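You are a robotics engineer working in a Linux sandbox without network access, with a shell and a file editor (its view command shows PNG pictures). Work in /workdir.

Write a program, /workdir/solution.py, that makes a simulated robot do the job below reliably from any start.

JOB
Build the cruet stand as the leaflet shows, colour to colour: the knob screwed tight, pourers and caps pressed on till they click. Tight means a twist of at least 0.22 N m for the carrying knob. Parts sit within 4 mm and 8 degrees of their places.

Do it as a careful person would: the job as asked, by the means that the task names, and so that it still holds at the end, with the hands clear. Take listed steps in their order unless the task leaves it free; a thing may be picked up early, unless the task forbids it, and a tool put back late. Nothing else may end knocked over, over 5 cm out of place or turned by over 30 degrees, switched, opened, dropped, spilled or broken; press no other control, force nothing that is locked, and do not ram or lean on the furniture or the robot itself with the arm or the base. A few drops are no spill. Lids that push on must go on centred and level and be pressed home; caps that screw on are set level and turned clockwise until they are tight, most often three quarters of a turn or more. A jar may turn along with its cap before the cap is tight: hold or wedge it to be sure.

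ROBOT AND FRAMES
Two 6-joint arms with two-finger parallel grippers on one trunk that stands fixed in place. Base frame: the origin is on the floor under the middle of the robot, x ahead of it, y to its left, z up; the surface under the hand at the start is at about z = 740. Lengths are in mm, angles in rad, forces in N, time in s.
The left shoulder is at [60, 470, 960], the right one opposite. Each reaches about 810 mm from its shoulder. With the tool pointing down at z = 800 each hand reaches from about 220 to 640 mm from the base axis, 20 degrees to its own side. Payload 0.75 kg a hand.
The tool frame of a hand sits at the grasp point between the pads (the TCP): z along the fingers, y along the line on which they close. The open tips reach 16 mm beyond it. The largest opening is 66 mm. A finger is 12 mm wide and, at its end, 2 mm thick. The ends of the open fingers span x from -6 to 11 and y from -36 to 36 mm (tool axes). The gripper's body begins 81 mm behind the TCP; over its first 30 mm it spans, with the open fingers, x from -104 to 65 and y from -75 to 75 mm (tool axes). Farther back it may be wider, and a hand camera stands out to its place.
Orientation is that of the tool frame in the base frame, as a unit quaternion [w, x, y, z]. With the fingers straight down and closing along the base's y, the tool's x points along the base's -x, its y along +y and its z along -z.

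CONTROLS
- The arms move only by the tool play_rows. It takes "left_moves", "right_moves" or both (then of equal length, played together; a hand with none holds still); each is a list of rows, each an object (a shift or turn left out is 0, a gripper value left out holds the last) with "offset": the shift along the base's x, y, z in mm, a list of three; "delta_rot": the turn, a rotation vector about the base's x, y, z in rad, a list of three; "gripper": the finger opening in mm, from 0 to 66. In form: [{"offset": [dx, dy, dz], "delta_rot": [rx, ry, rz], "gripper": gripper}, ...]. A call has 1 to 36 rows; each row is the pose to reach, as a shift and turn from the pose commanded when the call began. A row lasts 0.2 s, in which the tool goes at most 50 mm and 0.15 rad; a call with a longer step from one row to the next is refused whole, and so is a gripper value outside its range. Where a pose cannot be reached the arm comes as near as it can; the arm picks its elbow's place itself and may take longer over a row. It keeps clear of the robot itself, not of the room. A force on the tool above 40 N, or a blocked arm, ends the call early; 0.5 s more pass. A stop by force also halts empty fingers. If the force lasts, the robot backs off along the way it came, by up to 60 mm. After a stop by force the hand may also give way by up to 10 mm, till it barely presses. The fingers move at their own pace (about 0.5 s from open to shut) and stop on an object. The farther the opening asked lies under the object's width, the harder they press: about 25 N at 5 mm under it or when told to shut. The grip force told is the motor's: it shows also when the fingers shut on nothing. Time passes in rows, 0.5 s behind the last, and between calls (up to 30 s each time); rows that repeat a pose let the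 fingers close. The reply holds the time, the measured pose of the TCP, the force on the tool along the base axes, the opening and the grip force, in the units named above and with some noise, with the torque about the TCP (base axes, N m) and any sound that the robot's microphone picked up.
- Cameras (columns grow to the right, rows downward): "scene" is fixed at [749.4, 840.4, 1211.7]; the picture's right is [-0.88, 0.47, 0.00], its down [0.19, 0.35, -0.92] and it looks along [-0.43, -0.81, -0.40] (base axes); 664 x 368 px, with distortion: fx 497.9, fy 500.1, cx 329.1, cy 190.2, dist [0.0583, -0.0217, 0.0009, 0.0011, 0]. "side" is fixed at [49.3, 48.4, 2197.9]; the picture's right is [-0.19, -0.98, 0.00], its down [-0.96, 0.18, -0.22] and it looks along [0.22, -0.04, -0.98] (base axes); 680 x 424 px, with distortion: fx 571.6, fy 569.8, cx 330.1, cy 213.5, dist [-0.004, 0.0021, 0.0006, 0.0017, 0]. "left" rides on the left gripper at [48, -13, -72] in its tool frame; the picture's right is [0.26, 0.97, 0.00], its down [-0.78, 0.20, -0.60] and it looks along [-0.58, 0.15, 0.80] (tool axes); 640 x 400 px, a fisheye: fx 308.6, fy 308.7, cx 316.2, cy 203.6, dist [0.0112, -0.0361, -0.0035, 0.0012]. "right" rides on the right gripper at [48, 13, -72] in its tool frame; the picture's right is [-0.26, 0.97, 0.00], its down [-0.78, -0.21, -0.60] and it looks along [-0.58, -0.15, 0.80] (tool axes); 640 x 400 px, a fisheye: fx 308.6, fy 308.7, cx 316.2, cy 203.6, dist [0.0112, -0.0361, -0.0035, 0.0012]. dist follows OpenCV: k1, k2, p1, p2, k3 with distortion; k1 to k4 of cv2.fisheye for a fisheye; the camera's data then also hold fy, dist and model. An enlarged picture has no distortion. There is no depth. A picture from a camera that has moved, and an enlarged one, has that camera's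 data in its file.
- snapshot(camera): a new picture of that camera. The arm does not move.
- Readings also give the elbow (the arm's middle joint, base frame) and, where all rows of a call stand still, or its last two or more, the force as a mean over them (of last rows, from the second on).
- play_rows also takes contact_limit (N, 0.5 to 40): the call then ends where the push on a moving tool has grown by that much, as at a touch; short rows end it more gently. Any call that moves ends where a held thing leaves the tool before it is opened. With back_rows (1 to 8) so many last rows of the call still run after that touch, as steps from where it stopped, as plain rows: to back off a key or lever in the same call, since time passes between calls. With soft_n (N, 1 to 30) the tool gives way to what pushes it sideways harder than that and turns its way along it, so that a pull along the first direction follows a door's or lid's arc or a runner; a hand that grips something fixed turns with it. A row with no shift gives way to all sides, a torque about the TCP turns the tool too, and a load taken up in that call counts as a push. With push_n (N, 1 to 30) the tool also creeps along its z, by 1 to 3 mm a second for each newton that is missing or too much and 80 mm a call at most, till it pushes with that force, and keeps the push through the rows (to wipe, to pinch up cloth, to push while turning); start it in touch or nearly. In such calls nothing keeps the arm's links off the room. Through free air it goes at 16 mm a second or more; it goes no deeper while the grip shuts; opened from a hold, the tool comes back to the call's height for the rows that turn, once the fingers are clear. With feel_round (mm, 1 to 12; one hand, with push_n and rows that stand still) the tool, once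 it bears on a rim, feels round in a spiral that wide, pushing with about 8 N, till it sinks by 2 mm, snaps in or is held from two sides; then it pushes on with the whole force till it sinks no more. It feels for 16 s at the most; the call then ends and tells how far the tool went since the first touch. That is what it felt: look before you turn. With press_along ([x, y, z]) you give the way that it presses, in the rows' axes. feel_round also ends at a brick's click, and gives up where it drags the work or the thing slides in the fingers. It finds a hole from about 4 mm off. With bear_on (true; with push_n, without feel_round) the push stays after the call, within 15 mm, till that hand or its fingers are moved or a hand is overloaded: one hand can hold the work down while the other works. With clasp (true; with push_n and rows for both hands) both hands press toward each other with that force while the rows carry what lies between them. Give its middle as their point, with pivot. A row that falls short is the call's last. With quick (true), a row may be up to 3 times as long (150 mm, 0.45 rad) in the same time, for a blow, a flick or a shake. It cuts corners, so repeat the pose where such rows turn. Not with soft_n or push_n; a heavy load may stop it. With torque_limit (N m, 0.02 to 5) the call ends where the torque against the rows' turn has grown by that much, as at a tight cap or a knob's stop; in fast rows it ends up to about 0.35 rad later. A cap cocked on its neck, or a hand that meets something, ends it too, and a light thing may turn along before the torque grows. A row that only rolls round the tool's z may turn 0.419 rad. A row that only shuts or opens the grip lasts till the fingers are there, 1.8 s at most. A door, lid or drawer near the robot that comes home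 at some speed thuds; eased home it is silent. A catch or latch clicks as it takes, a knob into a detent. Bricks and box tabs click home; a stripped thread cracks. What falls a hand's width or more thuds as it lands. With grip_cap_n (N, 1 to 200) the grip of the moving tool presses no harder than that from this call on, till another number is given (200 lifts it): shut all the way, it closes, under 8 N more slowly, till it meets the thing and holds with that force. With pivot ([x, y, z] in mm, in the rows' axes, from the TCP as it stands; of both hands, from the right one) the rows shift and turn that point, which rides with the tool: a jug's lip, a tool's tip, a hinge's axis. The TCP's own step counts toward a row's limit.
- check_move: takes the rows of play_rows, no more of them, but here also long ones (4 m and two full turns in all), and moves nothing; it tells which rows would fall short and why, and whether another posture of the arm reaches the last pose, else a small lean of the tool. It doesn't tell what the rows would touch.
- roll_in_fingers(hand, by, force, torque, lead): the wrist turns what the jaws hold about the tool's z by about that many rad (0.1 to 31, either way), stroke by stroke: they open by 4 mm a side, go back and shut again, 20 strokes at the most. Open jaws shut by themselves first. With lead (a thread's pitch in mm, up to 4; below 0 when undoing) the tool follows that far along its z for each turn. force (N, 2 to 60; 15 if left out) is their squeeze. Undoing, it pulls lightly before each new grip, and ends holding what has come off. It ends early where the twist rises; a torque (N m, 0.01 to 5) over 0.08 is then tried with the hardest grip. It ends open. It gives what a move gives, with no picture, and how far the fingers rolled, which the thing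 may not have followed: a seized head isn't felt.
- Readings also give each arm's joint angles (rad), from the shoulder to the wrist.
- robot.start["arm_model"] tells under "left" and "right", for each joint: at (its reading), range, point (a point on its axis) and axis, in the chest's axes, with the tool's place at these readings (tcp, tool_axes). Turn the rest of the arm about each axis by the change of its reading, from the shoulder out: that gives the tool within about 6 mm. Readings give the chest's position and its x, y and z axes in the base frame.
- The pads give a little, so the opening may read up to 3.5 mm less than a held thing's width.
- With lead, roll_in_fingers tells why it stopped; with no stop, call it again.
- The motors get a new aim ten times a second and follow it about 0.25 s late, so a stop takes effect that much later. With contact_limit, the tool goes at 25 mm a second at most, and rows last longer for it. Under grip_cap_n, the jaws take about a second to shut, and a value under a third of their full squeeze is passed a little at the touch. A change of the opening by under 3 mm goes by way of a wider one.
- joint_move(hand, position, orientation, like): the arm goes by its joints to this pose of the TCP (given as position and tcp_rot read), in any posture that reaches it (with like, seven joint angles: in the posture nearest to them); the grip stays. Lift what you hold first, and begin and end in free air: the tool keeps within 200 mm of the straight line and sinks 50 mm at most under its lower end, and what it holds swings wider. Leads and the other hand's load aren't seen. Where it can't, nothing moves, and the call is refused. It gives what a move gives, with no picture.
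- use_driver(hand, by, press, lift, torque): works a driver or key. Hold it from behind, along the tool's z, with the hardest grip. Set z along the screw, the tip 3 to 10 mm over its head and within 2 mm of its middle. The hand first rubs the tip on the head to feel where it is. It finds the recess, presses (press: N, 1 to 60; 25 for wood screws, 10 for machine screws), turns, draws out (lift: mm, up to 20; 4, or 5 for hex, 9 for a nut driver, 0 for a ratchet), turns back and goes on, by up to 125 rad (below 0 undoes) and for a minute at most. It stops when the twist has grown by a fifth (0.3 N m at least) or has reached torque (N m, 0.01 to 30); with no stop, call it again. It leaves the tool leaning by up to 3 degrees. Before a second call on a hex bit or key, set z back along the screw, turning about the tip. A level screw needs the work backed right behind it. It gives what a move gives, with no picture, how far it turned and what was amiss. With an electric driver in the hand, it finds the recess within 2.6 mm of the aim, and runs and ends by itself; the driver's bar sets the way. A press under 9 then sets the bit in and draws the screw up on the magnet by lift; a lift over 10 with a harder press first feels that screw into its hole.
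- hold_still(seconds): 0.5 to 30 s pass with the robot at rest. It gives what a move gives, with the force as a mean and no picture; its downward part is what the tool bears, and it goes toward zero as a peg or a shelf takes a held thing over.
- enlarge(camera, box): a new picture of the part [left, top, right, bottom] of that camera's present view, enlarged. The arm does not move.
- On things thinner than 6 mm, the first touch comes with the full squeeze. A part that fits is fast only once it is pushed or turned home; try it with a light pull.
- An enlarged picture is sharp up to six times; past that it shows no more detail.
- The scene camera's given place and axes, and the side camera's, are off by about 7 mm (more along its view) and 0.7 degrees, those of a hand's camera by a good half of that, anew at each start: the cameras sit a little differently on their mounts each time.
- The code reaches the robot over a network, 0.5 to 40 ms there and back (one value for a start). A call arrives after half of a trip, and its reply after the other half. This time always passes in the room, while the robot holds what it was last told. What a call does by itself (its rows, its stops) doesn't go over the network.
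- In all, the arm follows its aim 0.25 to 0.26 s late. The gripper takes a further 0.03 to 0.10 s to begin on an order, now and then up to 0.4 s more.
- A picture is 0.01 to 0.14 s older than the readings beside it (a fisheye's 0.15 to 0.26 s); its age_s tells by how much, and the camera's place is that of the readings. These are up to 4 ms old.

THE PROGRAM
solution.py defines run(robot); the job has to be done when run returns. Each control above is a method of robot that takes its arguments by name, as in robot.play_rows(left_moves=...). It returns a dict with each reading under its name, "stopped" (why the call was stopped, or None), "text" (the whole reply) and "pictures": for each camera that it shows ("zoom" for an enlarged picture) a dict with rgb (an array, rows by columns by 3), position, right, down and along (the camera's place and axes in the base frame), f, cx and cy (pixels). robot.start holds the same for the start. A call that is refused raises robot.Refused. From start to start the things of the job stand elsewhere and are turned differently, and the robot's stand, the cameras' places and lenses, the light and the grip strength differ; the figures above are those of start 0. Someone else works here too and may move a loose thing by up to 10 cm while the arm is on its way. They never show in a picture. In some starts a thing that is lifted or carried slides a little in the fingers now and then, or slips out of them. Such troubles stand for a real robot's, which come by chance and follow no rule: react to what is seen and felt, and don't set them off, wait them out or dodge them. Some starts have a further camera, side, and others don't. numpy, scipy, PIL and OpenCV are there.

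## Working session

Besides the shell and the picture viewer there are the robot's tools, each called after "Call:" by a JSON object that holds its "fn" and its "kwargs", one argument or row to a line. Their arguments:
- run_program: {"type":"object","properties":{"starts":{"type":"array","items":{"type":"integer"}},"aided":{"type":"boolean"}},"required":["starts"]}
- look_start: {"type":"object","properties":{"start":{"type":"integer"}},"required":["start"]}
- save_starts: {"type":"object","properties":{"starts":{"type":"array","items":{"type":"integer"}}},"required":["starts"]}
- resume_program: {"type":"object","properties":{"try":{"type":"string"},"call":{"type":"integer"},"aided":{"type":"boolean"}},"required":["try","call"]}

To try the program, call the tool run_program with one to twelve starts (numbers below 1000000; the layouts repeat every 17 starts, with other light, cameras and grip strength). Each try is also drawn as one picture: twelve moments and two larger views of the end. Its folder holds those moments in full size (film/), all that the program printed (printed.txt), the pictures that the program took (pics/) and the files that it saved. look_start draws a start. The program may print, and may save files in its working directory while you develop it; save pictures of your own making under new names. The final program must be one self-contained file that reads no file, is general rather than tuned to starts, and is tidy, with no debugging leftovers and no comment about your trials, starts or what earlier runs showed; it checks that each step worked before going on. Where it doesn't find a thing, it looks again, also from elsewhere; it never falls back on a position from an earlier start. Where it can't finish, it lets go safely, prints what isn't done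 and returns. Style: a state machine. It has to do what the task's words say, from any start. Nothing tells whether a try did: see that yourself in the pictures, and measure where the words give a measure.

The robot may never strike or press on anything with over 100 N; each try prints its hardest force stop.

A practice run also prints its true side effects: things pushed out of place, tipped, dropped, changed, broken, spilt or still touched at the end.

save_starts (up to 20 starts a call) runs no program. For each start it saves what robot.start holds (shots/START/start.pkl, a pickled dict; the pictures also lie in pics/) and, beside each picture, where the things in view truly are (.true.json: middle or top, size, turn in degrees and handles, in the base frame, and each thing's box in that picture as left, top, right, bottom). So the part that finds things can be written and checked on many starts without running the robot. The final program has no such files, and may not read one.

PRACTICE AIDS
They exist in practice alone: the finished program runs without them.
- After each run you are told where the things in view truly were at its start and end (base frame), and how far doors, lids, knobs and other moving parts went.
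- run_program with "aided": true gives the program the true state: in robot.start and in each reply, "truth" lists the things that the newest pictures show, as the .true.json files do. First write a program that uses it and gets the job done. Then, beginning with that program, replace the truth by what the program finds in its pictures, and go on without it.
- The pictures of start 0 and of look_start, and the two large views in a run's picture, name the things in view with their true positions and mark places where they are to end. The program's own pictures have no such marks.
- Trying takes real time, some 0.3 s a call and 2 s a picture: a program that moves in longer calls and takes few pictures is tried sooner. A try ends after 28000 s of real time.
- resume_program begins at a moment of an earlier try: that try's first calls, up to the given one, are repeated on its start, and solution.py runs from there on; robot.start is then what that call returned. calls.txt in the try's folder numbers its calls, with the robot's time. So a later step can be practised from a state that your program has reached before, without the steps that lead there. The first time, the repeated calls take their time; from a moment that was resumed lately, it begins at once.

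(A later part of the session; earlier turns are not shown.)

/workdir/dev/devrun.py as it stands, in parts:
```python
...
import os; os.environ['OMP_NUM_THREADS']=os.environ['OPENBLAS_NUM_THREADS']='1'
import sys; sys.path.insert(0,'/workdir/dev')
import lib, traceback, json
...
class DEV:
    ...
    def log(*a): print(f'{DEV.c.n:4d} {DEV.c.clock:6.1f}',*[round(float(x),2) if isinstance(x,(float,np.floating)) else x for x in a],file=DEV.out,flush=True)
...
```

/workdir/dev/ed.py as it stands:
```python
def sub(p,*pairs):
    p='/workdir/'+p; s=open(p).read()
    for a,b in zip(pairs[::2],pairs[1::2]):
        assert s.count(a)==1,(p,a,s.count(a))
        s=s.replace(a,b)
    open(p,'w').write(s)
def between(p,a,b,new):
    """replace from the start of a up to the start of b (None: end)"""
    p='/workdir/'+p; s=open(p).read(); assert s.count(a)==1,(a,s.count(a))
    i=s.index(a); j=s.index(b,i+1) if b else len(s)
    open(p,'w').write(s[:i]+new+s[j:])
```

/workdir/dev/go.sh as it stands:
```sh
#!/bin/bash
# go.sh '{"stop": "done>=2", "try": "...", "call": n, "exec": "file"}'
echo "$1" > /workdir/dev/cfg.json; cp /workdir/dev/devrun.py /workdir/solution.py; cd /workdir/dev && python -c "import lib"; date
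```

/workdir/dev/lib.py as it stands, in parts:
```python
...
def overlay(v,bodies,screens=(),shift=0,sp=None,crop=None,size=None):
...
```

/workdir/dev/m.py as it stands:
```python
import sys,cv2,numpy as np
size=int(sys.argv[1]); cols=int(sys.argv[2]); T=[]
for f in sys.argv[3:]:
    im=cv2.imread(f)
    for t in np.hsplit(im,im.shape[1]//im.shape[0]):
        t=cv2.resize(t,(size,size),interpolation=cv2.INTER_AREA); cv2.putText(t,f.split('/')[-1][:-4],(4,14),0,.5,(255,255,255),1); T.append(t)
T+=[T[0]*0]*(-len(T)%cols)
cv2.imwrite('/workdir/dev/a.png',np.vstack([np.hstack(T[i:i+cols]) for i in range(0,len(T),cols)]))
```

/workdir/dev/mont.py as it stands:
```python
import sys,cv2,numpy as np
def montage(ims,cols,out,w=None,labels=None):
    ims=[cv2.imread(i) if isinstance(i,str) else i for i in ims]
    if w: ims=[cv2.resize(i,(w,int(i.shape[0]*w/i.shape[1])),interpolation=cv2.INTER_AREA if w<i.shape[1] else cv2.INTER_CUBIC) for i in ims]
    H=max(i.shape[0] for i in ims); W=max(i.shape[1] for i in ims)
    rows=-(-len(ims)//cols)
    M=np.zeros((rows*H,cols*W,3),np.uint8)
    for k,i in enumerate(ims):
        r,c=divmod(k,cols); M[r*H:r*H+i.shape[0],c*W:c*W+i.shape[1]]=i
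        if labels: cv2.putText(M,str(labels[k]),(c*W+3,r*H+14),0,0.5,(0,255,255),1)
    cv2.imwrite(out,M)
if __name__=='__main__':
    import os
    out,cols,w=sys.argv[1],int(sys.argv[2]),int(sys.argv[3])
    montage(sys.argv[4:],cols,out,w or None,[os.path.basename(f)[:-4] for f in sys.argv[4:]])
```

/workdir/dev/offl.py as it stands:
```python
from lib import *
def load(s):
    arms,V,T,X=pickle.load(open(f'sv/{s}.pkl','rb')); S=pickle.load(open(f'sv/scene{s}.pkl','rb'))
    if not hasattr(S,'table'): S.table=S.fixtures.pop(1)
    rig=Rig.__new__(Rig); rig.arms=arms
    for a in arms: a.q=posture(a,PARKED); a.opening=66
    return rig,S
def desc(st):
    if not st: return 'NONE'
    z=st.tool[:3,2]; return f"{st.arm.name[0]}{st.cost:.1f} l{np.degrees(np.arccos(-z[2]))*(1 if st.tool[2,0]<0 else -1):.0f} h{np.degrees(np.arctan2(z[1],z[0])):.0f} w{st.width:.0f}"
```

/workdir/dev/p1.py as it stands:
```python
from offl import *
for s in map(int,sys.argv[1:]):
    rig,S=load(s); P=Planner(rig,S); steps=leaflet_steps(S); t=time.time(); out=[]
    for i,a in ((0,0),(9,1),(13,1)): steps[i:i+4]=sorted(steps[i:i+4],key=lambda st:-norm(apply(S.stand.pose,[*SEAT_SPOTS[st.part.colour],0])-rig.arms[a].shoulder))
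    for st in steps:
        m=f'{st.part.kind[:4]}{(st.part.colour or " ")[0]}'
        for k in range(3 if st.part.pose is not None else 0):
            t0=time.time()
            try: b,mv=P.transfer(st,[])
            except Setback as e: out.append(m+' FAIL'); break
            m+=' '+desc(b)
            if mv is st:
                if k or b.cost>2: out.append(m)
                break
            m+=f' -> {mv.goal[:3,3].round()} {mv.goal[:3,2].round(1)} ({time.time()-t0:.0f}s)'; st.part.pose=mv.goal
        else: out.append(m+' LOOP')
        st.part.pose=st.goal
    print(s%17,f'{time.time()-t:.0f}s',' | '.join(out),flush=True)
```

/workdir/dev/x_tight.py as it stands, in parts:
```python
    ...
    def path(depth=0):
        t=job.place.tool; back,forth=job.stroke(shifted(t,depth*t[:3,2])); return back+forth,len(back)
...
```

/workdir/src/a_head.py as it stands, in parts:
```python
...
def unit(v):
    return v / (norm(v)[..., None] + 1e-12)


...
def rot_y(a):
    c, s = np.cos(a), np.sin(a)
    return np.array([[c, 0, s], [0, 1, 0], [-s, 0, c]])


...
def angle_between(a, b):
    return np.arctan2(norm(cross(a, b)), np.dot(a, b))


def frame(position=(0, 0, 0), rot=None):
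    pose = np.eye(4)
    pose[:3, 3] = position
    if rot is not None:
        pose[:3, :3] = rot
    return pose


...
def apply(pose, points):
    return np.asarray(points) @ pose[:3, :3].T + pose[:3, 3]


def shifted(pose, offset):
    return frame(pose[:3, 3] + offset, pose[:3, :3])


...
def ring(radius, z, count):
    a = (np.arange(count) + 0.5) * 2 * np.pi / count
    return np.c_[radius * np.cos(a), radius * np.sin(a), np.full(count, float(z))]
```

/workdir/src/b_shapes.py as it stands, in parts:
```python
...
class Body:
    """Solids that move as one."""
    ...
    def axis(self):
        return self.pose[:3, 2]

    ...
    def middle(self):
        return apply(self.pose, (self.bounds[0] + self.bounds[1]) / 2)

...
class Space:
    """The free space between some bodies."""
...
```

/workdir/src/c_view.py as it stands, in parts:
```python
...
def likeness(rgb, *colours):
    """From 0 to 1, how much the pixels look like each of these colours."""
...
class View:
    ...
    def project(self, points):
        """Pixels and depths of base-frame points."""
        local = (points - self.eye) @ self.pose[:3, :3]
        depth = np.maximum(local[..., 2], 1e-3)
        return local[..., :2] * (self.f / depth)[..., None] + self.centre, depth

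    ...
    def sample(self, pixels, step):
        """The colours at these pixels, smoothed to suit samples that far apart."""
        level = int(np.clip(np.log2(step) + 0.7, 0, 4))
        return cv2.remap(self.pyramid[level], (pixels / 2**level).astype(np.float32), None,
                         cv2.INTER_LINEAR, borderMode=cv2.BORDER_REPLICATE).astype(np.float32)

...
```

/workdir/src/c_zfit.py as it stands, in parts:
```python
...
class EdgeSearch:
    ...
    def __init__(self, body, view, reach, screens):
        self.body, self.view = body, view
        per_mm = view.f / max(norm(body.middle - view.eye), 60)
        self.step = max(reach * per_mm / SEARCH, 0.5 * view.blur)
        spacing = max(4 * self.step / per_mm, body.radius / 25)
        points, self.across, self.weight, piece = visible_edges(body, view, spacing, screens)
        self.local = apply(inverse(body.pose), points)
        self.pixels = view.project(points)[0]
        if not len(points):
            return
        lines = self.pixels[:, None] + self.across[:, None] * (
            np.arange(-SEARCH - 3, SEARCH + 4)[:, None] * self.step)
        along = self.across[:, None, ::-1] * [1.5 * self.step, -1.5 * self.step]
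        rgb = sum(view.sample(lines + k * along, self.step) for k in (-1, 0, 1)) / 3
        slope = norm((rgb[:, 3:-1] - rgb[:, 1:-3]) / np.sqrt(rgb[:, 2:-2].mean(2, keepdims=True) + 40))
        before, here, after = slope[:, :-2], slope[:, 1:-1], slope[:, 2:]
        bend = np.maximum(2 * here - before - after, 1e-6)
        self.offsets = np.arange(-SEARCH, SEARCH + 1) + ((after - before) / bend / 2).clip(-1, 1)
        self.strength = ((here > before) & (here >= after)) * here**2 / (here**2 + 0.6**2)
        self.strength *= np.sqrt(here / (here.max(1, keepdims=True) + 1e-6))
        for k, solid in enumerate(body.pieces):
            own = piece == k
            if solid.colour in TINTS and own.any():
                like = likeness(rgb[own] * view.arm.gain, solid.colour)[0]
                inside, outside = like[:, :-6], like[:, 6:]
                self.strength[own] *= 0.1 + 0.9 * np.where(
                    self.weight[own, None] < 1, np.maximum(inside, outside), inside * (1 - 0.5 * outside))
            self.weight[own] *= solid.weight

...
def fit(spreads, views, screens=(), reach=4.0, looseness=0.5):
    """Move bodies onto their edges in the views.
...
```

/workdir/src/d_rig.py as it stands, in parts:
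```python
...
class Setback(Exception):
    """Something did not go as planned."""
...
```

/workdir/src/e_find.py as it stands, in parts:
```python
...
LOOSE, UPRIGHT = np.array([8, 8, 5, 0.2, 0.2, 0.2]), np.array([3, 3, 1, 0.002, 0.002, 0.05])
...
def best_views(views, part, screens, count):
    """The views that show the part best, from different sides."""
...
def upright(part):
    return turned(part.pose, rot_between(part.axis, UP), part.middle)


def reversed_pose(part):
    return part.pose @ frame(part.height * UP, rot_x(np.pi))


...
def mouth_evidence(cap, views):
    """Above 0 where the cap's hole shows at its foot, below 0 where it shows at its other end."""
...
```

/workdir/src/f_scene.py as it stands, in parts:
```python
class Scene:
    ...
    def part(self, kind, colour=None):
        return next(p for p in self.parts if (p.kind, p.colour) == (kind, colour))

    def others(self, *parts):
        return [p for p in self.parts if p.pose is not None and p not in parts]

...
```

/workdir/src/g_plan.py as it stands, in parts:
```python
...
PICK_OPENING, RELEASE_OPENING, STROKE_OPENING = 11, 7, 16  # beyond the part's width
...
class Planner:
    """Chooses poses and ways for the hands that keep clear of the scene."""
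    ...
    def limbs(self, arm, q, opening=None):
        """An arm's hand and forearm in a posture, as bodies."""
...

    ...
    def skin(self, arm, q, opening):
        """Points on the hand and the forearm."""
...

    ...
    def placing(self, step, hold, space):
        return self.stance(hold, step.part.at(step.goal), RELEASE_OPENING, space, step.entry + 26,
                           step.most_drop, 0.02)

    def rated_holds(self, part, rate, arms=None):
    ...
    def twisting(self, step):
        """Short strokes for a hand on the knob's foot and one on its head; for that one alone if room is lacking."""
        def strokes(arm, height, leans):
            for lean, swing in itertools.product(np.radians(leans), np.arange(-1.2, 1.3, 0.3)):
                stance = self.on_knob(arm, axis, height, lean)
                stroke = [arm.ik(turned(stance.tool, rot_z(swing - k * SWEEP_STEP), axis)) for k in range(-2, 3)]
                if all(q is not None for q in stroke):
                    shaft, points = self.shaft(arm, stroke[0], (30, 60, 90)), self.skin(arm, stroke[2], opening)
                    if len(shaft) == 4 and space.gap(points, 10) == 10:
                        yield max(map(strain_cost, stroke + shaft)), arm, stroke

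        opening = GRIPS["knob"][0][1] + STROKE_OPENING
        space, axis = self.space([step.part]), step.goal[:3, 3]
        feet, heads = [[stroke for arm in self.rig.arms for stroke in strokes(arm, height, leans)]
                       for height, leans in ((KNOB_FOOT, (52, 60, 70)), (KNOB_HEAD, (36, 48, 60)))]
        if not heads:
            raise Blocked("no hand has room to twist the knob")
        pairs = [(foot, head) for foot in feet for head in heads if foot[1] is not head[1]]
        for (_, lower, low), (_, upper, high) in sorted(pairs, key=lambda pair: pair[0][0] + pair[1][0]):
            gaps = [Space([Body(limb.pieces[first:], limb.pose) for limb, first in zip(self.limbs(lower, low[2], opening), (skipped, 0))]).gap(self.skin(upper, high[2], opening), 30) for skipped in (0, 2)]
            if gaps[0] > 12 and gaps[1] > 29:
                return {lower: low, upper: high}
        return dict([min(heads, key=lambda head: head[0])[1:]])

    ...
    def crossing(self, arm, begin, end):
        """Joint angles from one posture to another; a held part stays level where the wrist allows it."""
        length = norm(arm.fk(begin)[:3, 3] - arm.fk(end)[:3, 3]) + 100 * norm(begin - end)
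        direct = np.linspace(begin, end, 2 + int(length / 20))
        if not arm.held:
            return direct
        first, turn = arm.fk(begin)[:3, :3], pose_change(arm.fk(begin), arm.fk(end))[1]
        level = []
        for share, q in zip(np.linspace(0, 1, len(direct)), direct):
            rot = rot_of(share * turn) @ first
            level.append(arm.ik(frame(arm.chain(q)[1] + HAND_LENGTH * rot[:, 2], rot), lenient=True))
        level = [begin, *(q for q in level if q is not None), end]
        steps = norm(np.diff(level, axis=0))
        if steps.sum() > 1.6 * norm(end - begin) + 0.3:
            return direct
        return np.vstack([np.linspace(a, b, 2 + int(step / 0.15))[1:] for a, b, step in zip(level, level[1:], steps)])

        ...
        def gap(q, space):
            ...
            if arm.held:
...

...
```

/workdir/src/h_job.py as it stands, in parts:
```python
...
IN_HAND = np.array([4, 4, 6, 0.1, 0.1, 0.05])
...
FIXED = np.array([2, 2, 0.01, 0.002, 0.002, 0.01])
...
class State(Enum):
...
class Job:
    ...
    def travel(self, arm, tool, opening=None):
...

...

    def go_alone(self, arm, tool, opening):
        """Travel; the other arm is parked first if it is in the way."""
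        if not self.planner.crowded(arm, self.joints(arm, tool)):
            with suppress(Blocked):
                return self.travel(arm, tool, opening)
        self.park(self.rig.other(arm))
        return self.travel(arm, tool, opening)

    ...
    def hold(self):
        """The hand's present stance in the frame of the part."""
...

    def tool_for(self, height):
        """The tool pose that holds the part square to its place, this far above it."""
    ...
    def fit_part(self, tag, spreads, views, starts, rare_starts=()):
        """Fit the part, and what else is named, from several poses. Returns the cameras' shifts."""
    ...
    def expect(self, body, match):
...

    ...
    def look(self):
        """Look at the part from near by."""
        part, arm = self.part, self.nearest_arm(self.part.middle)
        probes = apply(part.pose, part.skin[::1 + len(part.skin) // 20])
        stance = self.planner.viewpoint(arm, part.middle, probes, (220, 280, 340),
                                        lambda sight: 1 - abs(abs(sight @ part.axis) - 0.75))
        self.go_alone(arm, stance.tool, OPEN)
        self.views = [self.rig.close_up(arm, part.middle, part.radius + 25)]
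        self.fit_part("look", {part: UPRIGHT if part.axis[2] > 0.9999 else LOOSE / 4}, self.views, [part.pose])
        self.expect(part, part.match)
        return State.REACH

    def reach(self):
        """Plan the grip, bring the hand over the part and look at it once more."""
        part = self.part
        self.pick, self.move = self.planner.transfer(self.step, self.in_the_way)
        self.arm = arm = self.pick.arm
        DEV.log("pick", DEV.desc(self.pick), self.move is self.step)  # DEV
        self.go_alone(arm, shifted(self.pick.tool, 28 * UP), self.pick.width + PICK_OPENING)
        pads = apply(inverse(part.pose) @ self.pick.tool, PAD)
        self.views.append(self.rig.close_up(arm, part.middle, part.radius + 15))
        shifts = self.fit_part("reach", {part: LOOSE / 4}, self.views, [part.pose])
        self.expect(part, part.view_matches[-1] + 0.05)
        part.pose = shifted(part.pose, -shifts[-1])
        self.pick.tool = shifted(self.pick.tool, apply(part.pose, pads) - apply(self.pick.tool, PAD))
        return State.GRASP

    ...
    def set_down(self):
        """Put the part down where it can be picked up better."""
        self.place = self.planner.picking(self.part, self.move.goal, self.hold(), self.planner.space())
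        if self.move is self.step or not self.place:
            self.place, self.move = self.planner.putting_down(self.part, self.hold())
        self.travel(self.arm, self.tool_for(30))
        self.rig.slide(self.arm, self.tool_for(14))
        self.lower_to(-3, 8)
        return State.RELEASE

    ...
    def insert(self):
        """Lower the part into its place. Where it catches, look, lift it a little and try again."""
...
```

```bash
cd /workdir; cat > /tmp/e2.py <<'EOF'
import sys; sys.path.insert(0,'/workdir/dev')
from ed import *
between('src/g_plan.py','''            gaps = [Space([Body(limb''','''        return dict([min(heads''','''            (hand, forearm), points = self.limbs(lower, low[2], opening), self.skin(upper, high[2], opening)
            if hand.gap(points) > 12 and min(forearm.gap(points), Body(hand.pieces[2:], hand.pose).gap(points)) > 30:
                return {lower: low, upper: high}
''')
sub('src/g_plan.py','''        level = [begin, *(q for q in level if q is not None), end]
''','''        level = np.array([begin, *(q for q in level if q is not None), end])
        level[:, 4] = np.maximum(level[:, 4], min(0.5, max(begin[4], end[4])))
        level = np.vstack([begin, level[2:-2], end])
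''')
EOF
python /tmp/e2.py; grep -n "blue cap" runs/021_start247/log.txt | head -1; awk '/== LOOK blue cap/{f=1} f' runs/021_start247/log.txt | grep -E "pick|place|measure|SETBACK|closed|reach |look " | cut -c1-170 | head -40
```

```text
699:1202 1730.2 == LOOK blue cap real 2049
1205 1734.4 look | blue cap m0.77 d[ 0.3  0.6 -0.6] t0.2 | link [0. 0. 0.]
1205 1734.4 pick r1.8 l-45 h99 w14 True
1208 1741.8 reach | blue cap m0.73/0.75/0.70 d[-0.1 -0.1  0.1] t0.5 | link [ 0.4  0.4 -0.6]
1213 1747.1 closed 13.0 32.7 14
1214 1748.6 place r1.2 l-45 h69 w14
1221 1758.5 measure | blue cap m0.72/0.87/0.46 d[-1.5  1.2  1. ] t14.9 | blue pourer m0.76/0.66/0.85 d[0.1 0.5 0. ] t0.1 | link [ 0.6 -0.  -0.3]
1221 1758.5 place NONE
1221 1758.5 SETBACK the blue cap cannot be put on as it is held
1237 1784.6 look | blue cap m0.67 d[-2.   4.8 -0.4] t0.0 | link [0. 0. 0.]
1237 1784.6 pick r1.8 l-45 h110 w14 True
1240 1792.1 reach | blue cap m0.68/0.65/0.70 d[ 0.1  0.4 -0.4] t1.5 | link [ 0.1  0.2 -0.4]
1245 1797.7 closed 13.3 33.3 14
1246 1799.2 place r1.3 l-44 h69 w14
1253 1807.1 measure | blue cap m0.69/0.68/0.68 d[-0.9 -0.   1.2] t8.2 | blue pourer m0.72/0.61/0.81 d[-0.4  0.6 -0. ] t0.0 | link [ 0.1  0.4 -1. ]
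1261 1813.4 measure | blue cap m0.63/0.81/0.38 d[-1.7 -0.1  0.5] t6.5 | blue pourer m0.78/0.70/0.79 d[-0.1 -0.3 -0. ] t0.1 | link [ 0.3  0.4 -2. ]
1270 1820.1 measure | blue cap m0.68/0.67/0.67 d[-0.8 -3.4  0.3] t7.5 | blue pourer m0.70/0.77/0.65 d[-0.2 -1.4  0. ] t0.1 | link [ 0.4  1.9 -0.9]
1281 1829.3 measure | blue cap m0.66/0.82/0.42 d[-0.7  0.2 -1. ] t12.4 | blue pourer m0.51/0.50/0.49 d[-0.1 -1.4  0. ] t0.1 | link [ 0.6  1.5 -0.9]
1282 1831.0 SETBACK the right arm cannot reach that far
1283 1832.6 place NONE
1283 1832.6 SETBACK the blue cap cannot be put on as it is held
1299 1855.6 look | yellow cap m0.65 d[2.2 1.9 1. ] t0.2 | link [0. 0. 0.]
1299 1855.6 pick r1.3 l-45 h144 w14 True
1302 1861.8 reach | yellow cap m0.69/0.66/0.70 d[ 0.4  0.2 -0.6] t0.8 | link [-0.3 -0.5  0.7]
1307 1867.0 closed 13.1 32.8 14
1308 1868.5 place r1.1 l-45 h90 w14
1315 1876.3 measure | yellow cap m0.78/0.67/0.90 d[-1.  -1.8  0.8] t1.0 | yellow pourer m0.89/0.81/0.91 d[ 0.6  0.5 -0. ] t0.0 | link [0.7 1.  1.3]
1321 1880.7 measure | yellow cap m0.80/0.73/0.88 d[-1.  -1.1 -0.3] t0.2 | yellow pourer m0.90/0.81/0.91 d[-0.4 -0.7 -0. ] t0.1 | link [0.5 0.7 1.5]
1329 1886.4 measure | yellow cap m0.78/0.70/0.85 d[-0.6 -1.  -0.5] t0.4 | yellow pourer m0.85/0.65/0.87 d[-0.5 -0.6 -0. ] t0.3 | link [0.3 0.9 1.4]
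1341 1902.6 look | blue cap m0.57 d[ 4.5  2.4 -0.4] t0.1 | link [0. 0. 0.]
1341 1902.6 pick r2.2 l-45 h-60 w14 True
1344 1911.7 reach | blue cap m0.63/0.50/0.75 d[ 0.9 -0.9  0.1] t11.3 | link [-0.7  0.4  0.3]
1349 1917.0 closed 13.1 32.8 14
1350 1918.5 place NONE
1350 1918.5 SETBACK the blue cap cannot be put on as it is held
1366 1944.7 look | blue cap m0.72 d[ 3.  -2.  -0.7] t0.1 | link [0. 0. 0.]
1366 1944.7 pick r1.8 l-45 h100 w14 True
1369 1951.6 reach | blue cap m0.70/0.73/0.66 d[-0.3  0.3  0.2] t0.4 | link [ 0.8 -0.6 -0.7]
1374 1956.8 closed 13.1 32.7 14
1375 1958.3 place r1.2 l-46 h67 w14
1382 1967.5 measure | blue cap m0.77/0.69/0.86 d[-1.  -1.1  1.3] t0.7 | blue pourer m0.82/0.78/0.84 d[ 0.4 -0.2 -0. ] t0.1 | link [0.3 1.2 0.2]
```

```bash
cd /workdir; python dev/m.py 420 2 runs/021_start247/look/1221_measure.jpg runs/021_start247/look/1281_measure.jpg runs/021_start247/look/1344_reach.jpg
```

```text
(no output)
```

View /workdir/dev/a.png

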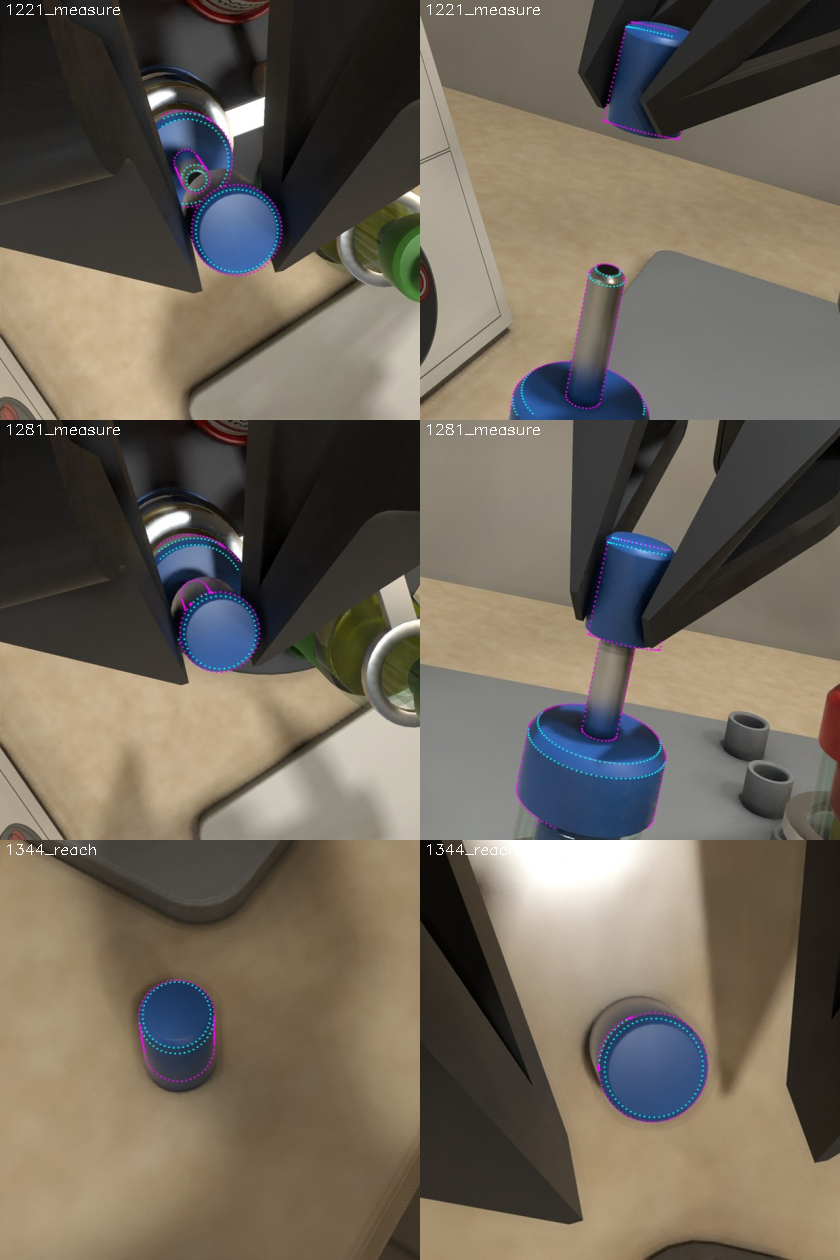

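```bash
cd /workdir; grep -n "UPRIGHT\b.*=\|LOOSE.*=\|SURE =" src/*.py | head -4; sed -n '/^def upright/,/^def mouth_ev/p' src/e_find.py; cat > dev/t12.py <<'EOF'
from lib import *
import lib
kind=sys.argv[1]; fs=[]
for f in sorted(glob.glob('../runs/02[01]_*/look/*_measure.pkl')+glob.glob('../runs/02[01]_*/look/*_reach.pkl')):
    d=pickle.load(open(f,'rb'))
    if d[1][0].kind==kind and max(abs(unit(v.eye-d[1][0].middle)@d[1][0].axis) for v in d[0])>0.86: fs.append((f,d))
for f,(views,bodies,before,screens,sh) in fs:
    o=[]
    for lib.FL in (0.1,0.4,0.7,1):
        for b,p in zip(bodies,before): b.pose=p
        sp={b:(IN_HAND if i==0 else FIXED) for i,b in enumerate(bodies)} if 'measure' in f else {bodies[0]:LOOSE/4}
        fit(sp,views,screens,4,.6); o.append(f'{np.degrees(angle_between(bodies[0].axis,UP)):5.1f} {bodies[0].view_matches.round(2)}')
    print(f[15:20],f[26:-4],round(np.degrees(min(np.arccos(abs(unit(v.eye-bodies[0].middle)@UP)) for v in views))),*o)
EOF
python - <<'EOF'
import sys; sys.path.insert(0,'/workdir/dev')
from ed import *
sub('src/c_zfit.py','''        for k, solid in enumerate(body.pieces):
''','''        pale = FL if abs(unit(body.middle - view.eye) @ body.axis) > 0.88 else 0.1  # a grazed side loses its colour
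        for k, solid in enumerate(body.pieces):
''','self.strength[own] *= 0.1 + 0.9 * np.where(','self.strength[own] *= pale + (1 - pale) * np.where(')
EOF
cd dev; python t12.py cap
```

```text
src/e_find.py:6:SURE = 0.6  # a match that needs no second thought
src/e_find.py:7:LOOSE, UPRIGHT = np.array([8, 8, 5, 0.2, 0.2, 0.2]), np.array([3, 3, 1, 0.002, 0.002, 0.05])
def upright(part):
    return turned(part.pose, rot_between(part.axis, UP), part.middle)


def reversed_pose(part):
    return part.pose @ frame(part.height * UP, rot_x(np.pi))


def settle(part, views, screens, reach):
    """Fit a resting part to the views; one that is nearly upright is taken to be so."""
    fit({part: UPRIGHT * 2 if part.kind in ("stand", "tray") else LOOSE}, views, screens, reach, 0.3)
    if angle_between(part.axis, UP) < 0.9 / part.radius:
        part.pose = upright(part)
        fit({part: UPRIGHT}, views, screens, 0, 0.3)


def look_alikes(part):
    """Poses that leave the part's colour in about the same place: first its own and the reverse."""
    heart = colour_probes(part.kind, part.colour)[0][1][:, 2].mean() * UP
    rots = [np.eye(3), rot_x(np.pi)]
    if part.match < SURE and part.radius < 45:
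        rots += [rot_between(UP, axis) for tilt in (0.8, 1.57, 2.35) for axis in ring(np.sin(tilt), np.cos(tilt), 8)]
    return [part.pose @ frame(heart + slide * UP, rot) @ frame(-heart)
            for k, rot in enumerate(rots) for slide in ((0, -5, 5) if k < 2 else (0,))]


def mouth_evidence(cap, views):
rt241 0752_reach 12   1.0 [0.66 0.71]   0.1 [0.68 0.83]   0.1 [0.67 0.88]   0.1 [0.67 0.88]
rt241 0764_measure 15   2.9 [0.63 0.89]   3.3 [0.75 0.89]   1.7 [0.88 0.88]   1.7 [0.9  0.87]
rt241 0770_measure 18   2.7 [0.64 0.92]   2.9 [0.77 0.92]   2.8 [0.85 0.91]   2.9 [0.87 0.91]
rt241 0778_measure 17   0.7 [0.65 0.83]   1.7 [0.74 0.84]   2.6 [0.88 0.88]   2.7 [0.89 0.88]
rt241 0793_reach 30   0.6 [0.64 0.47]   0.6 [0.64 0.47]   0.6 [0.64 0.47]   0.6 [0.64 0.47]
rt241 0975_reach 29   1.0 [0.76 0.69]   0.8 [0.87 0.69]   0.7 [0.91 0.69]   0.6 [0.91 0.69]
rt242 0950_reach 13   3.4 [0.59 0.66]   0.2 [0.7  0.83]   0.3 [0.68 0.9 ]   0.3 [0.69 0.9 ]
rt242 0963_measure 15   1.7 [0.75 0.81]   3.3 [0.83 0.85]   3.4 [0.89 0.86]   2.9 [0.83 0.81]
rt242 0970_measure 13   1.9 [0.7 0.8]   4.3 [0.86 0.88]   4.3 [0.91 0.88]   4.3 [0.91 0.88]
rt242 0978_measure 14   3.8 [0.72 0.87]   3.9 [0.85 0.86]   3.9 [0.9  0.86]   3.9 [0.91 0.86]
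rt242 0992_reach 14   0.5 [0.86 0.7 ]   0.6 [0.86 0.83]   0.6 [0.86 0.89]   0.6 [0.86 0.89]
rt242 1006_measure 17   1.5 [0.56 0.73]   0.9 [0.69 0.72]   0.2 [0.85 0.74]   0.4 [0.88 0.74]
rt242 1011_measure 16   0.9 [0.64 0.75]   0.9 [0.73 0.74]   1.0 [0.78 0.72]   1.1 [0.83 0.71]
rt242 1020_measure 16   2.4 [0.71 0.87]   2.5 [0.79 0.86]   2.5 [0.81 0.85]   2.5 [0.85 0.84]
rt242 1034_reach 14   1.8 [0.74 0.63]   0.2 [0.77 0.8 ]   0.2 [0.78 0.87]   0.2 [0.77 0.88]
rt242 1046_measure 16   2.4 [0.84 0.89]   2.4 [0.9  0.89]   2.5 [0.92 0.89]   2.4 [0.92 0.89]
rt242 1052_measure 18   0.8 [0.83 0.91]   0.6 [0.9 0.9]   0.6 [0.91 0.88]   0.7 [0.91 0.88]
rt242 1060_measure 18   2.1 [0.76 0.89]   1.1 [0.82 0.87]   2.1 [0.83 0.87]   1.4 [0.85 0.88]
rt243 0800_reach 12   0.9 [0.85 0.76]   0.6 [0.86 0.84]   0.5 [0.85 0.89]   0.5 [0.86 0.89]
rt243 0813_measure 16   1.2 [0.56 0.92]   1.4 [0.8 0.9]   1.4 [0.9 0.9]   1.4 [0.91 0.91]
rt243 0818_measure 17   1.3 [0.47 0.9 ]   0.6 [0.79 0.9 ]   0.6 [0.91 0.9 ]   0.6 [0.92 0.9 ]
rt243 0827_measure 17   4.8 [0.52 0.78]   3.0 [0.58 0.8 ]   2.0 [0.62 0.8 ]   1.7 [0.68 0.84]
rt243 0910_reach 11   0.5 [0.92 0.73]   0.6 [0.91 0.81]   0.6 [0.91 0.84]   0.6 [0.92 0.84]
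rt243 0922_measure 15   4.3 [0.52 0.77]   2.0 [0.69 0.75]   0.6 [0.88 0.71]   0.6 [0.89 0.73]
rt243 0928_measure 10   4.9 [0.72 0.62]   6.2 [0.82 0.7 ]   6.1 [0.89 0.7 ]   6.1 [0.89 0.69]
rt243 0936_measure 10   7.5 [0.63 0.65]   6.4 [0.75 0.66]   5.7 [0.88 0.67]   5.8 [0.89 0.68]
rt243 0950_reach 12   0.8 [0.71 0.7 ]   0.8 [0.69 0.81]   0.8 [0.69 0.87]   0.8 [0.69 0.88]
rt243 0962_measure 15   0.8 [0.51 0.85]   1.0 [0.75 0.84]   1.1 [0.84 0.84]   1.0 [0.86 0.83]
rt243 0968_measure 15   3.8 [0.48 0.83]   0.5 [0.73 0.83]   0.5 [0.85 0.82]   0.5 [0.86 0.82]
rt243 0975_measure 15   0.8 [0.59 0.79]   0.8 [0.76 0.79]   0.9 [0.86 0.8 ]   0.9 [0.88 0.79]
rt247 1208_reach 13   0.4 [0.75 0.7 ]   0.5 [0.75 0.82]   0.5 [0.75 0.87]   0.5 [0.74 0.88]
rt247 1221_measure 17   2.4 [0.65 0.73]   0.9 [0.84 0.86]   0.8 [0.91 0.86]   0.8 [0.91 0.86]
rt247 1240_reach 13   1.2 [0.65 0.69]   0.4 [0.66 0.83]   0.4 [0.67 0.89]   0.4 [0.67 0.89]
rt247 1253_measure 17   8.1 [0.66 0.66]   5.2 [0.73 0.71]   3.0 [0.78 0.77]   0.7 [0.88 0.79]
rt247 1261_measure 9   5.6 [0.84 0.34]   3.6 [0.8 0.4]   4.0 [0.74 0.71]   4.3 [0.78 0.73]
rt247 1270_measure 10   7.0 [0.86 0.37]   6.9 [0.89 0.37]   6.8 [0.89 0.38]   6.6 [0.88 0.38]
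rt247 1281_measure 15  11.1 [0.74 0.43]   1.6 [0.74 0.74]   2.2 [0.9  0.72]   2.2 [0.92 0.74]
rt247 1302_reach 14   0.7 [0.66 0.7 ]   0.2 [0.66 0.82]   0.2 [0.67 0.89]   0.3 [0.67 0.9 ]
rt247 1315_measure 17   1.0 [0.67 0.89]   1.0 [0.85 0.88]   1.0 [0.92 0.89]   1.0 [0.93 0.9 ]
rt247 1321_measure 17   0.2 [0.74 0.87]   0.2 [0.87 0.87]   0.2 [0.92 0.87]   0.2 [0.93 0.87]
rt247 1329_measure 17   0.4 [0.72 0.85]   0.4 [0.87 0.85]   0.4 [0.92 0.85]   0.4 [0.93 0.86]
rt247 1344_reach 14  12.1 [0.47 0.8 ]   0.3 [0.57 0.77]   0.3 [0.58 0.85]   0.3 [0.57 0.86]
rt247 1369_reach 14   0.4 [0.74 0.65]   0.3 [0.72 0.8 ]   0.3 [0.74 0.87]   0.2 [0.73 0.88]
rt247 1382_measure 18   0.6 [0.68 0.86]   0.5 [0.83 0.87]   0.5 [0.92 0.86]   0.6 [0.92 0.87]
rt247 1389_measure 17   0.2 [0.67 0.82]   0.2 [0.84 0.82]   0.2 [0.9  0.83]   0.3 [0.91 0.82]
rt247 1396_measure 17   0.6 [0.67 0.81]   0.6 [0.87 0.81]   0.6 [0.92 0.81]   0.6 [0.92 0.81]
rt248 1219_reach 30   0.5 [0.57 0.55]   0.5 [0.57 0.55]   0.5 [0.57 0.55]   0.5 [0.57 0.55]
rt248 1261_reach 23   0.1 [0.79 0.64]   0.3 [0.78 0.79]   0.3 [0.78 0.89]   0.3 [0.78 0.9 ]
rt248 1275_measure 30   1.1 [0.74 0.94]   1.1 [0.73 0.94]   1.1 [0.73 0.94]   1.1 [0.73 0.94]
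rt248 1282_measure 30   0.3 [0.75 0.9 ]   0.3 [0.75 0.91]   0.3 [0.75 0.9 ]   0.3 [0.75 0.9 ]
rt248 1289_measure 30   0.4 [0.78 0.89]   0.4 [0.78 0.88]   0.4 [0.78 0.88]   0.5 [0.79 0.89]
rt248 1347_reach 30   0.2 [0.65 0.78]   0.1 [0.84 0.78]   0.1 [0.92 0.78]   0.1 [0.92 0.78]
```

```bash
cd /workdir; python - <<'EOF'
import sys; sys.path.insert(0,'/workdir/dev')
from ed import *
sub('src/c_zfit.py','''        pale = FL if abs(unit(body.middle - view.eye) @ body.axis) > 0.88 else 0.1  # a grazed side loses its colour
''','''        facing = unit(view.eye - body.middle) @ body.axis
''','''                self.strength[own] *= pale''','''                beyond_end = abs(self.local[own, 2] - (solid.high if facing > 0 else solid.low)[2]) > 3
                pale = np.where(beyond_end & (abs(facing) > 0.88), 0.85, 0.1)[:, None]  # a grazed side loses its colour
                self.strength[own] *= pale''')
sub('src/h_job.py','''        shifts = self.fit_part("reach", {part: LOOSE / 4}''','''        spread = np.r_[LOOSE[:3] / 4, UPRIGHT[3:] if part.kind == "cap" and part.axis[2] > 0.999 else LOOSE[3:] / 4]
        shifts = self.fit_part("reach", {part: spread}''') if 0 else 0
EOF
cd dev; cat > q.py <<'EOF'
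from lib import *
ims=[]
for f in ('021_start247/look/1270','021_start247/look/1261','020_start243/look/0936'):
    views,bodies,before,screens,sh=pickle.load(open(f'../runs/{f}_measure.pkl','rb'))
    for b,p in zip(bodies,before): b.pose=p
    bodies[0].pose=upright(bodies[0])
    sp={b:(IN_HAND if i==0 else FIXED) for i,b in enumerate(bodies)}
    sh=fit(sp,views,screens,4,.6); print(np.degrees(angle_between(bodies[0].axis,UP)),bodies[0].view_matches,bodies[1].view_matches,sh)
    ims.append(np.hstack([overlay(v,bodies,screens,s,crop=(bodies[0].foot,26),size=400) for v,s in zip(views,sh)]))
cv2.imwrite('a.png',np.vstack(ims))
EOF
python q.py
```

```text
4.6376936909290585 [0.81 0.52] [0.73 0.66] [[-0.22 -1.1   0.02]
 [ 0.25  1.32 -0.75]]
4.985677419114703 [0.74 0.68] [0.81 0.79] [[-0.08 -0.51  0.6 ]
 [ 0.12  0.6  -0.65]]
5.696465204325512 [0.8  0.67] [0.49 0.7 ] [[-0.01 -0.3   0.79]
 [-0.02  0.24  0.68]]
```

View /workdir/dev/a.png

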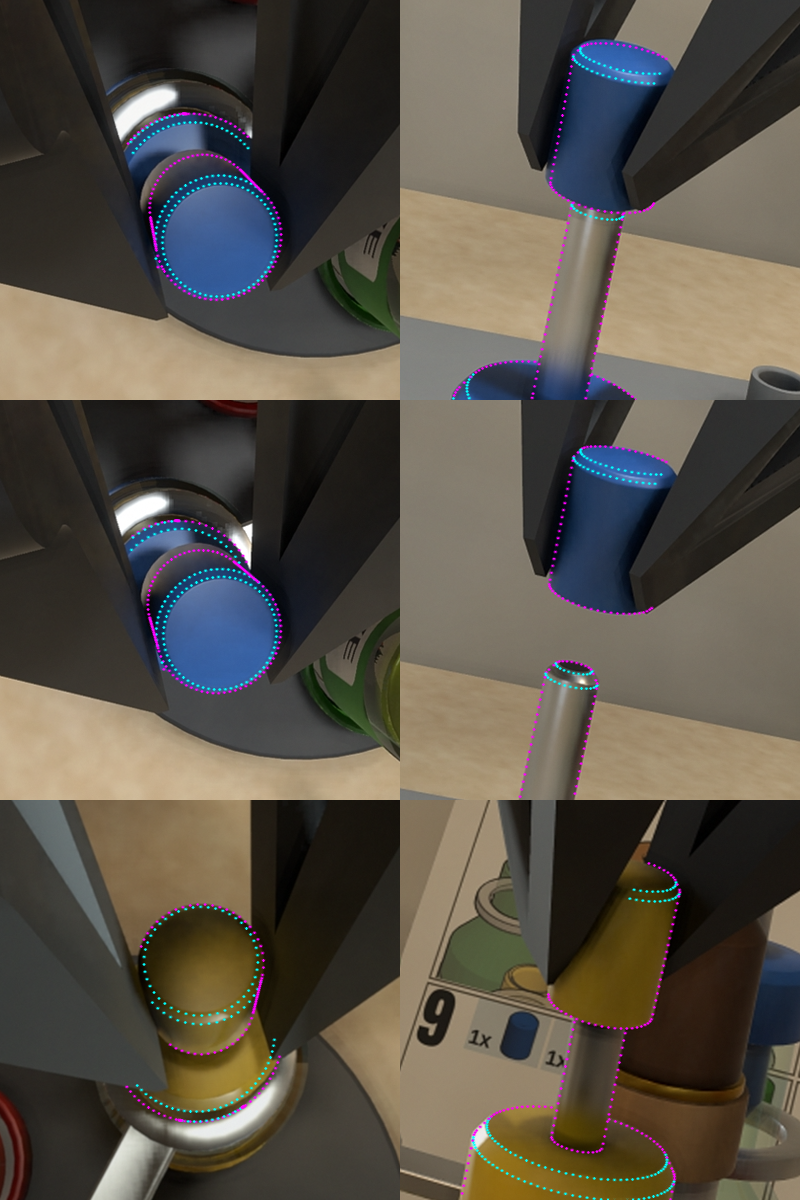

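```bash
cd /workdir/dev; cat > t13.py <<'EOF'
from offl import *
ims=[];ups=[]
def two(c,views,screens):
    o=[]
    for p in (c.pose,reversed_pose(c)):
        t=c.at(p); fit({t:LOOSE/4},views,screens,4,.6); o.append(round(t.match,2))
    return o
for f in sorted(glob.glob('../runs/0[12][901]_*/look/*_look.pkl')):
    views,bodies,before,screens,sh=pickle.load(open(f,'rb')); c=bodies[0]
    if c.kind!='cap': continue
    e=mouth_evidence(c,views); m=two(c,views,screens)
    if c.axis[2]<.9 or e<0.02:
        print(f[8:],c,c.axis,round(e,3),m); ims.append(overlay(views[0],[],crop=(c.middle,18),size=200))
    else: ups.append((e,m[0]-m[1]))
print(len(ups),np.sort(ups,0)[[0,1,2,len(ups)//2,-1]].T)
for s in range(170,187):
    rig,S=load(s); arms,V,T,X=pickle.load(open(f'sv/{s}.pkl','rb'))
    for c in S.parts[-4:]:
        if c.pose is not None and c.axis[2]<.9:
            vs=best_views(V,c,S.others(c),7); print(s%17,c,c.middle.round(),c.axis,round(mouth_evidence(c,vs),3),two(c,vs,S.others(c)))
            v=max(vs,key=lambda v:-c.axis@unit(v.eye-c.middle)); ims.append(overlay(v,[],crop=(c.middle,18),size=200))
ims+=[ims[0]*0]*(-len(ims)%5)
cv2.imwrite('a.png',np.vstack([np.hstack(ims[i:i+5]) for i in range(0,len(ims),5)]))
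EOF
python t13.py 2>&1 | sed 's/np.float64//g'
```

```text
020_start242/look/0901_look.pkl green cap [-1.    0.   -0.07] 0.061 [(0.67), (0.62)]
020_start243/look/0855_look.pkl blue cap [-1.    0.02 -0.07] 0.0 [(0.51), (0.5)]
021_start247/look/1237_look.pkl blue cap [0. 0. 1.] 0.017 [(0.91), (0.76)]
26 [[ 0.02  0.04  0.04  0.05  0.06]
 [-0.1   0.06  0.07  0.12  0.41]]
Traceback (most recent call last):
  File "/workdir/dev/t13.py", line 20, in <module>
    vs=best_views(V,c,S.others(c),7); print(s%17,c,c.middle.round(),c.axis,round(mouth_evidence(c,vs),3),two(c,vs,S.others(c)))
                                                                                 ~~~~~~~~~~~~~~^^^^^^
  File "/tmp/lib_6447.py", line 1308, in mouth_evidence
    rgb = view.sample(pixels[None], 1)[0] * view.arm.gain
                                            ^^^^^^^^^^^^^
AttributeError: 'Arm' object has no attribute 'gain'. Did you mean: 'chain'?
```

View /workdir/dev/a.png

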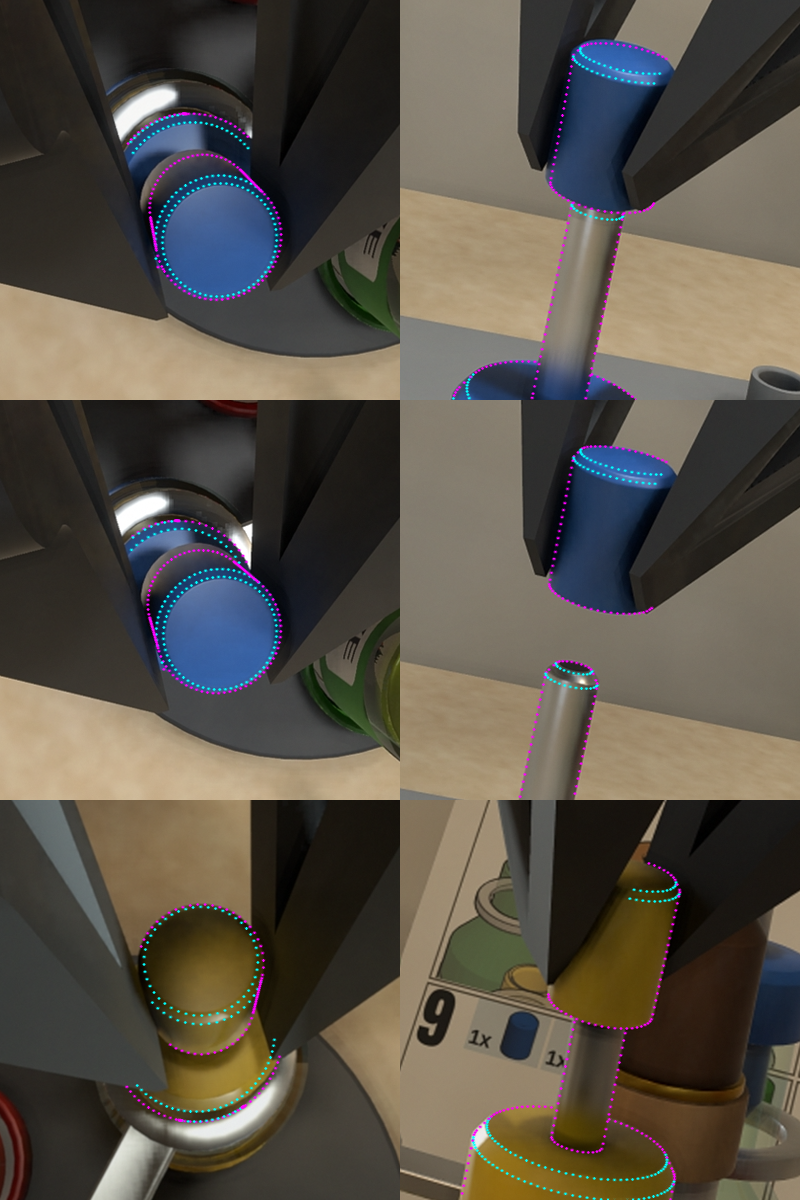

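```bash
cd /workdir/dev; sed -i "s/^    for c in S.parts\[-4:\]:/    for a in arms: a.gain=TABLE_COLOUR\/Evidence([v for v in V if v.arm is a]).table_colour()\n&/" t13.py; python t13.py 2>&1 | sed 's/np.float64//g' | tail -n +6
```

```text
4 green cap [ 254. -210.  748.] [-1.   -0.01 -0.01] 0.0 [(0.71), (0.69)]
5 blue cap [ 310. -200.  749.] [ 0.99 -0.05  0.1 ] 0.0 [(0.6), (0.6)]
7 green cap [ 266. -436.  747.] [-0.15 -0.99  0.01] 0.063 [(0.82), (0.81)]
8 green cap [ 395. -138.  747.] [ 0.11  0.99 -0.02] 0.047 [(0.79), (0.75)]
12 yellow cap [ 337. -514.  746.] [-0.26  0.96 -0.03] 0.021 [(0.88), (0.81)]
14 yellow cap [ 315. -237.  747.] [-1.   -0.08 -0.03] 0.01 [(0.83), (0.82)]
15 red cap [ 445. -378.  747.] [ 0.05  1.   -0.04] -0.046 [(0.88), (0.87)]
```

View /workdir/dev/a.png

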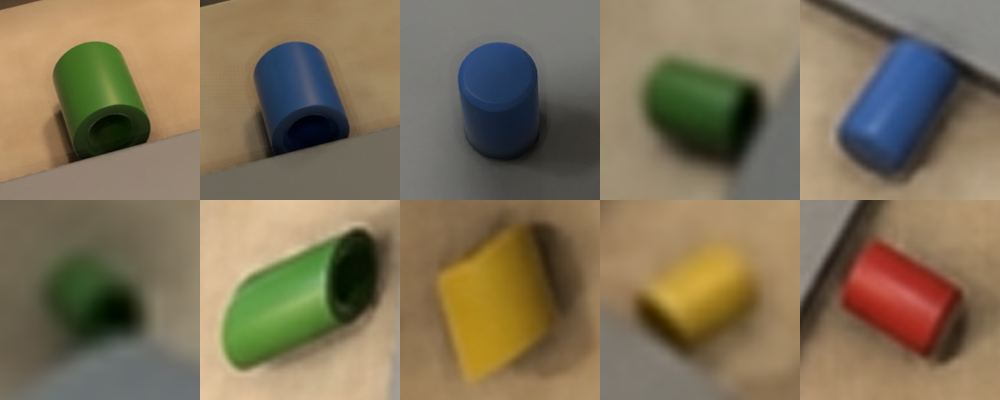

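```bash
cd /workdir; python - <<'EOF'
import sys; sys.path.insert(0,'/workdir/dev')
from ed import *
between('src/e_find.py','def mouth_evidence','def find_leaflet','''def hollowness(cap, view):
    """How much darker than its rim the middle of a cap's near end is; None if that end hardly shows."""
    facing = cap.axis @ unit(view.eye - cap.middle)
    points = np.array([ring(radius, cap.height * (facing > 0), 16) for radius in (2.6, 5.0)])
    middle, rim = view.sample(view.project(apply(cap.pose, points))[0], 2) * view.arm.gain
    shown = likeness(rim, cap.colour)[0] > 0.5
    if abs(facing) < 0.4 or shown.sum() < 7:
        return None
    return np.median(np.log((rim.max(1) + 12) / (middle.max(1) + 12))[shown])


''')
EOF
cd dev; cat > t13.py <<'EOF'
from offl import *
o=[]
for f in sorted(glob.glob('../runs/0[12]*/look/*_look.pkl')):
    if f[8:11]<'019': continue
    views,bodies,before,screens,sh=pickle.load(open(f,'rb')); c=bodies[0]
    if c.kind=='cap':
        e=hollowness(c,views[0]); o.append((round(float(c.axis@unit(views[0].eye-c.middle)),1),e and round(float(e),2)))
print(sorted(o,key=lambda x:x[1] or 0))
EOF
python t13.py
```

```text
[(0.9, -0.03), (0.7, -0.02), (0.9, -0.01), (0.9, -0.01), (0.9, -0.01), (0.7, -0.01), (0.7, -0.01), (0.7, 0.0), (0.7, np.float64(0.0)), (0.7, np.float64(0.0)), (0.7, -0.0), (0.7, np.float64(0.0)), (0.7, np.float64(0.0)), (0.7, -0.0), (0.9, -0.0), (0.7, np.float64(0.0)), (0.7, -0.0), (0.7, np.float64(0.0)), (0.9, -0.0), (0.7, -0.0), (0.7, np.float64(0.0)), (0.7, np.float64(0.0)), (0.9, -0.0), (0.7, 0.0), (0.9, np.float64(0.0)), (0.7, 0.01), (0.9, 0.03), (-0.8, 0.53), (-0.8, 0.67)]
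```

```bash
cd /workdir; python - <<'EOF'
import sys; sys.path.insert(0,'/workdir/dev')
from ed import *
between('src/e_find.py','def hollowness','def find_leaflet','''def right_way_round(cap, view):
    """The cap's pose or its reverse, by whether its near end shows a dark hole; None if that end hardly shows."""
    facing = cap.axis @ unit(view.eye - cap.middle)
    points = np.array([ring(radius, cap.height * (facing > 0), 16) for radius in (2.6, 5.0)])
    middle, rim = view.sample(view.project(apply(cap.pose, points))[0], 2) * view.arm.gain
    shown = likeness(rim, cap.colour)[0] > 0.5
    if abs(facing) < 0.4 or shown.sum() < 7:
        return cap.pose if cap.axis[2] > 0.9 else None
    hollow = np.median(((rim.max(1) + 12) / (middle.max(1) + 12))[shown]) > 1.13
    return reversed_pose(cap) if hollow == (facing > 0) else cap.pose


''')
sub('src/h_job.py','''        self.expect(part, part.match)
        return State.REACH
''','''        self.expect(part, part.match)
        if part.kind == "cap":
            pose = right_way_round(part, self.views[0])
            if pose is None:
                raise Setback(f"the ends of the {part} cannot be told apart from here")
            part.pose = pose
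        return State.REACH
''','''        self.travel(self.arm, self.tool_for(30))
''','''        self.go_alone(self.arm, self.tool_for(30))
''','def go_alone(self, arm, tool, opening):','def go_alone(self, arm, tool, opening=None):')
sub('src/g_plan.py','''        return self.stance(hold, step.part.at(step.goal), RELEASE_OPENING, space, step.entry + 26,
                           step.most_drop, 0.02)
''','''        """The stance that puts a part on; it costs more if a tilt in the fingers could not be made up for."""
        stance = self.stance(hold, step.part.at(step.goal), RELEASE_OPENING, space, step.entry + 26,
                             step.most_drop, 0.02)
        for tilt in (-0.15, 0.15) if stance else ():
            stance.cost += 0.4 * (hold.arm.ik(shifted(stance.tool, step.entry * UP) @ frame(rot=rot_y(tilt))) is None)
        return stance
''')
EOF
dev/go.sh '{}'
```

```text
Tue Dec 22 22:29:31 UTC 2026
```

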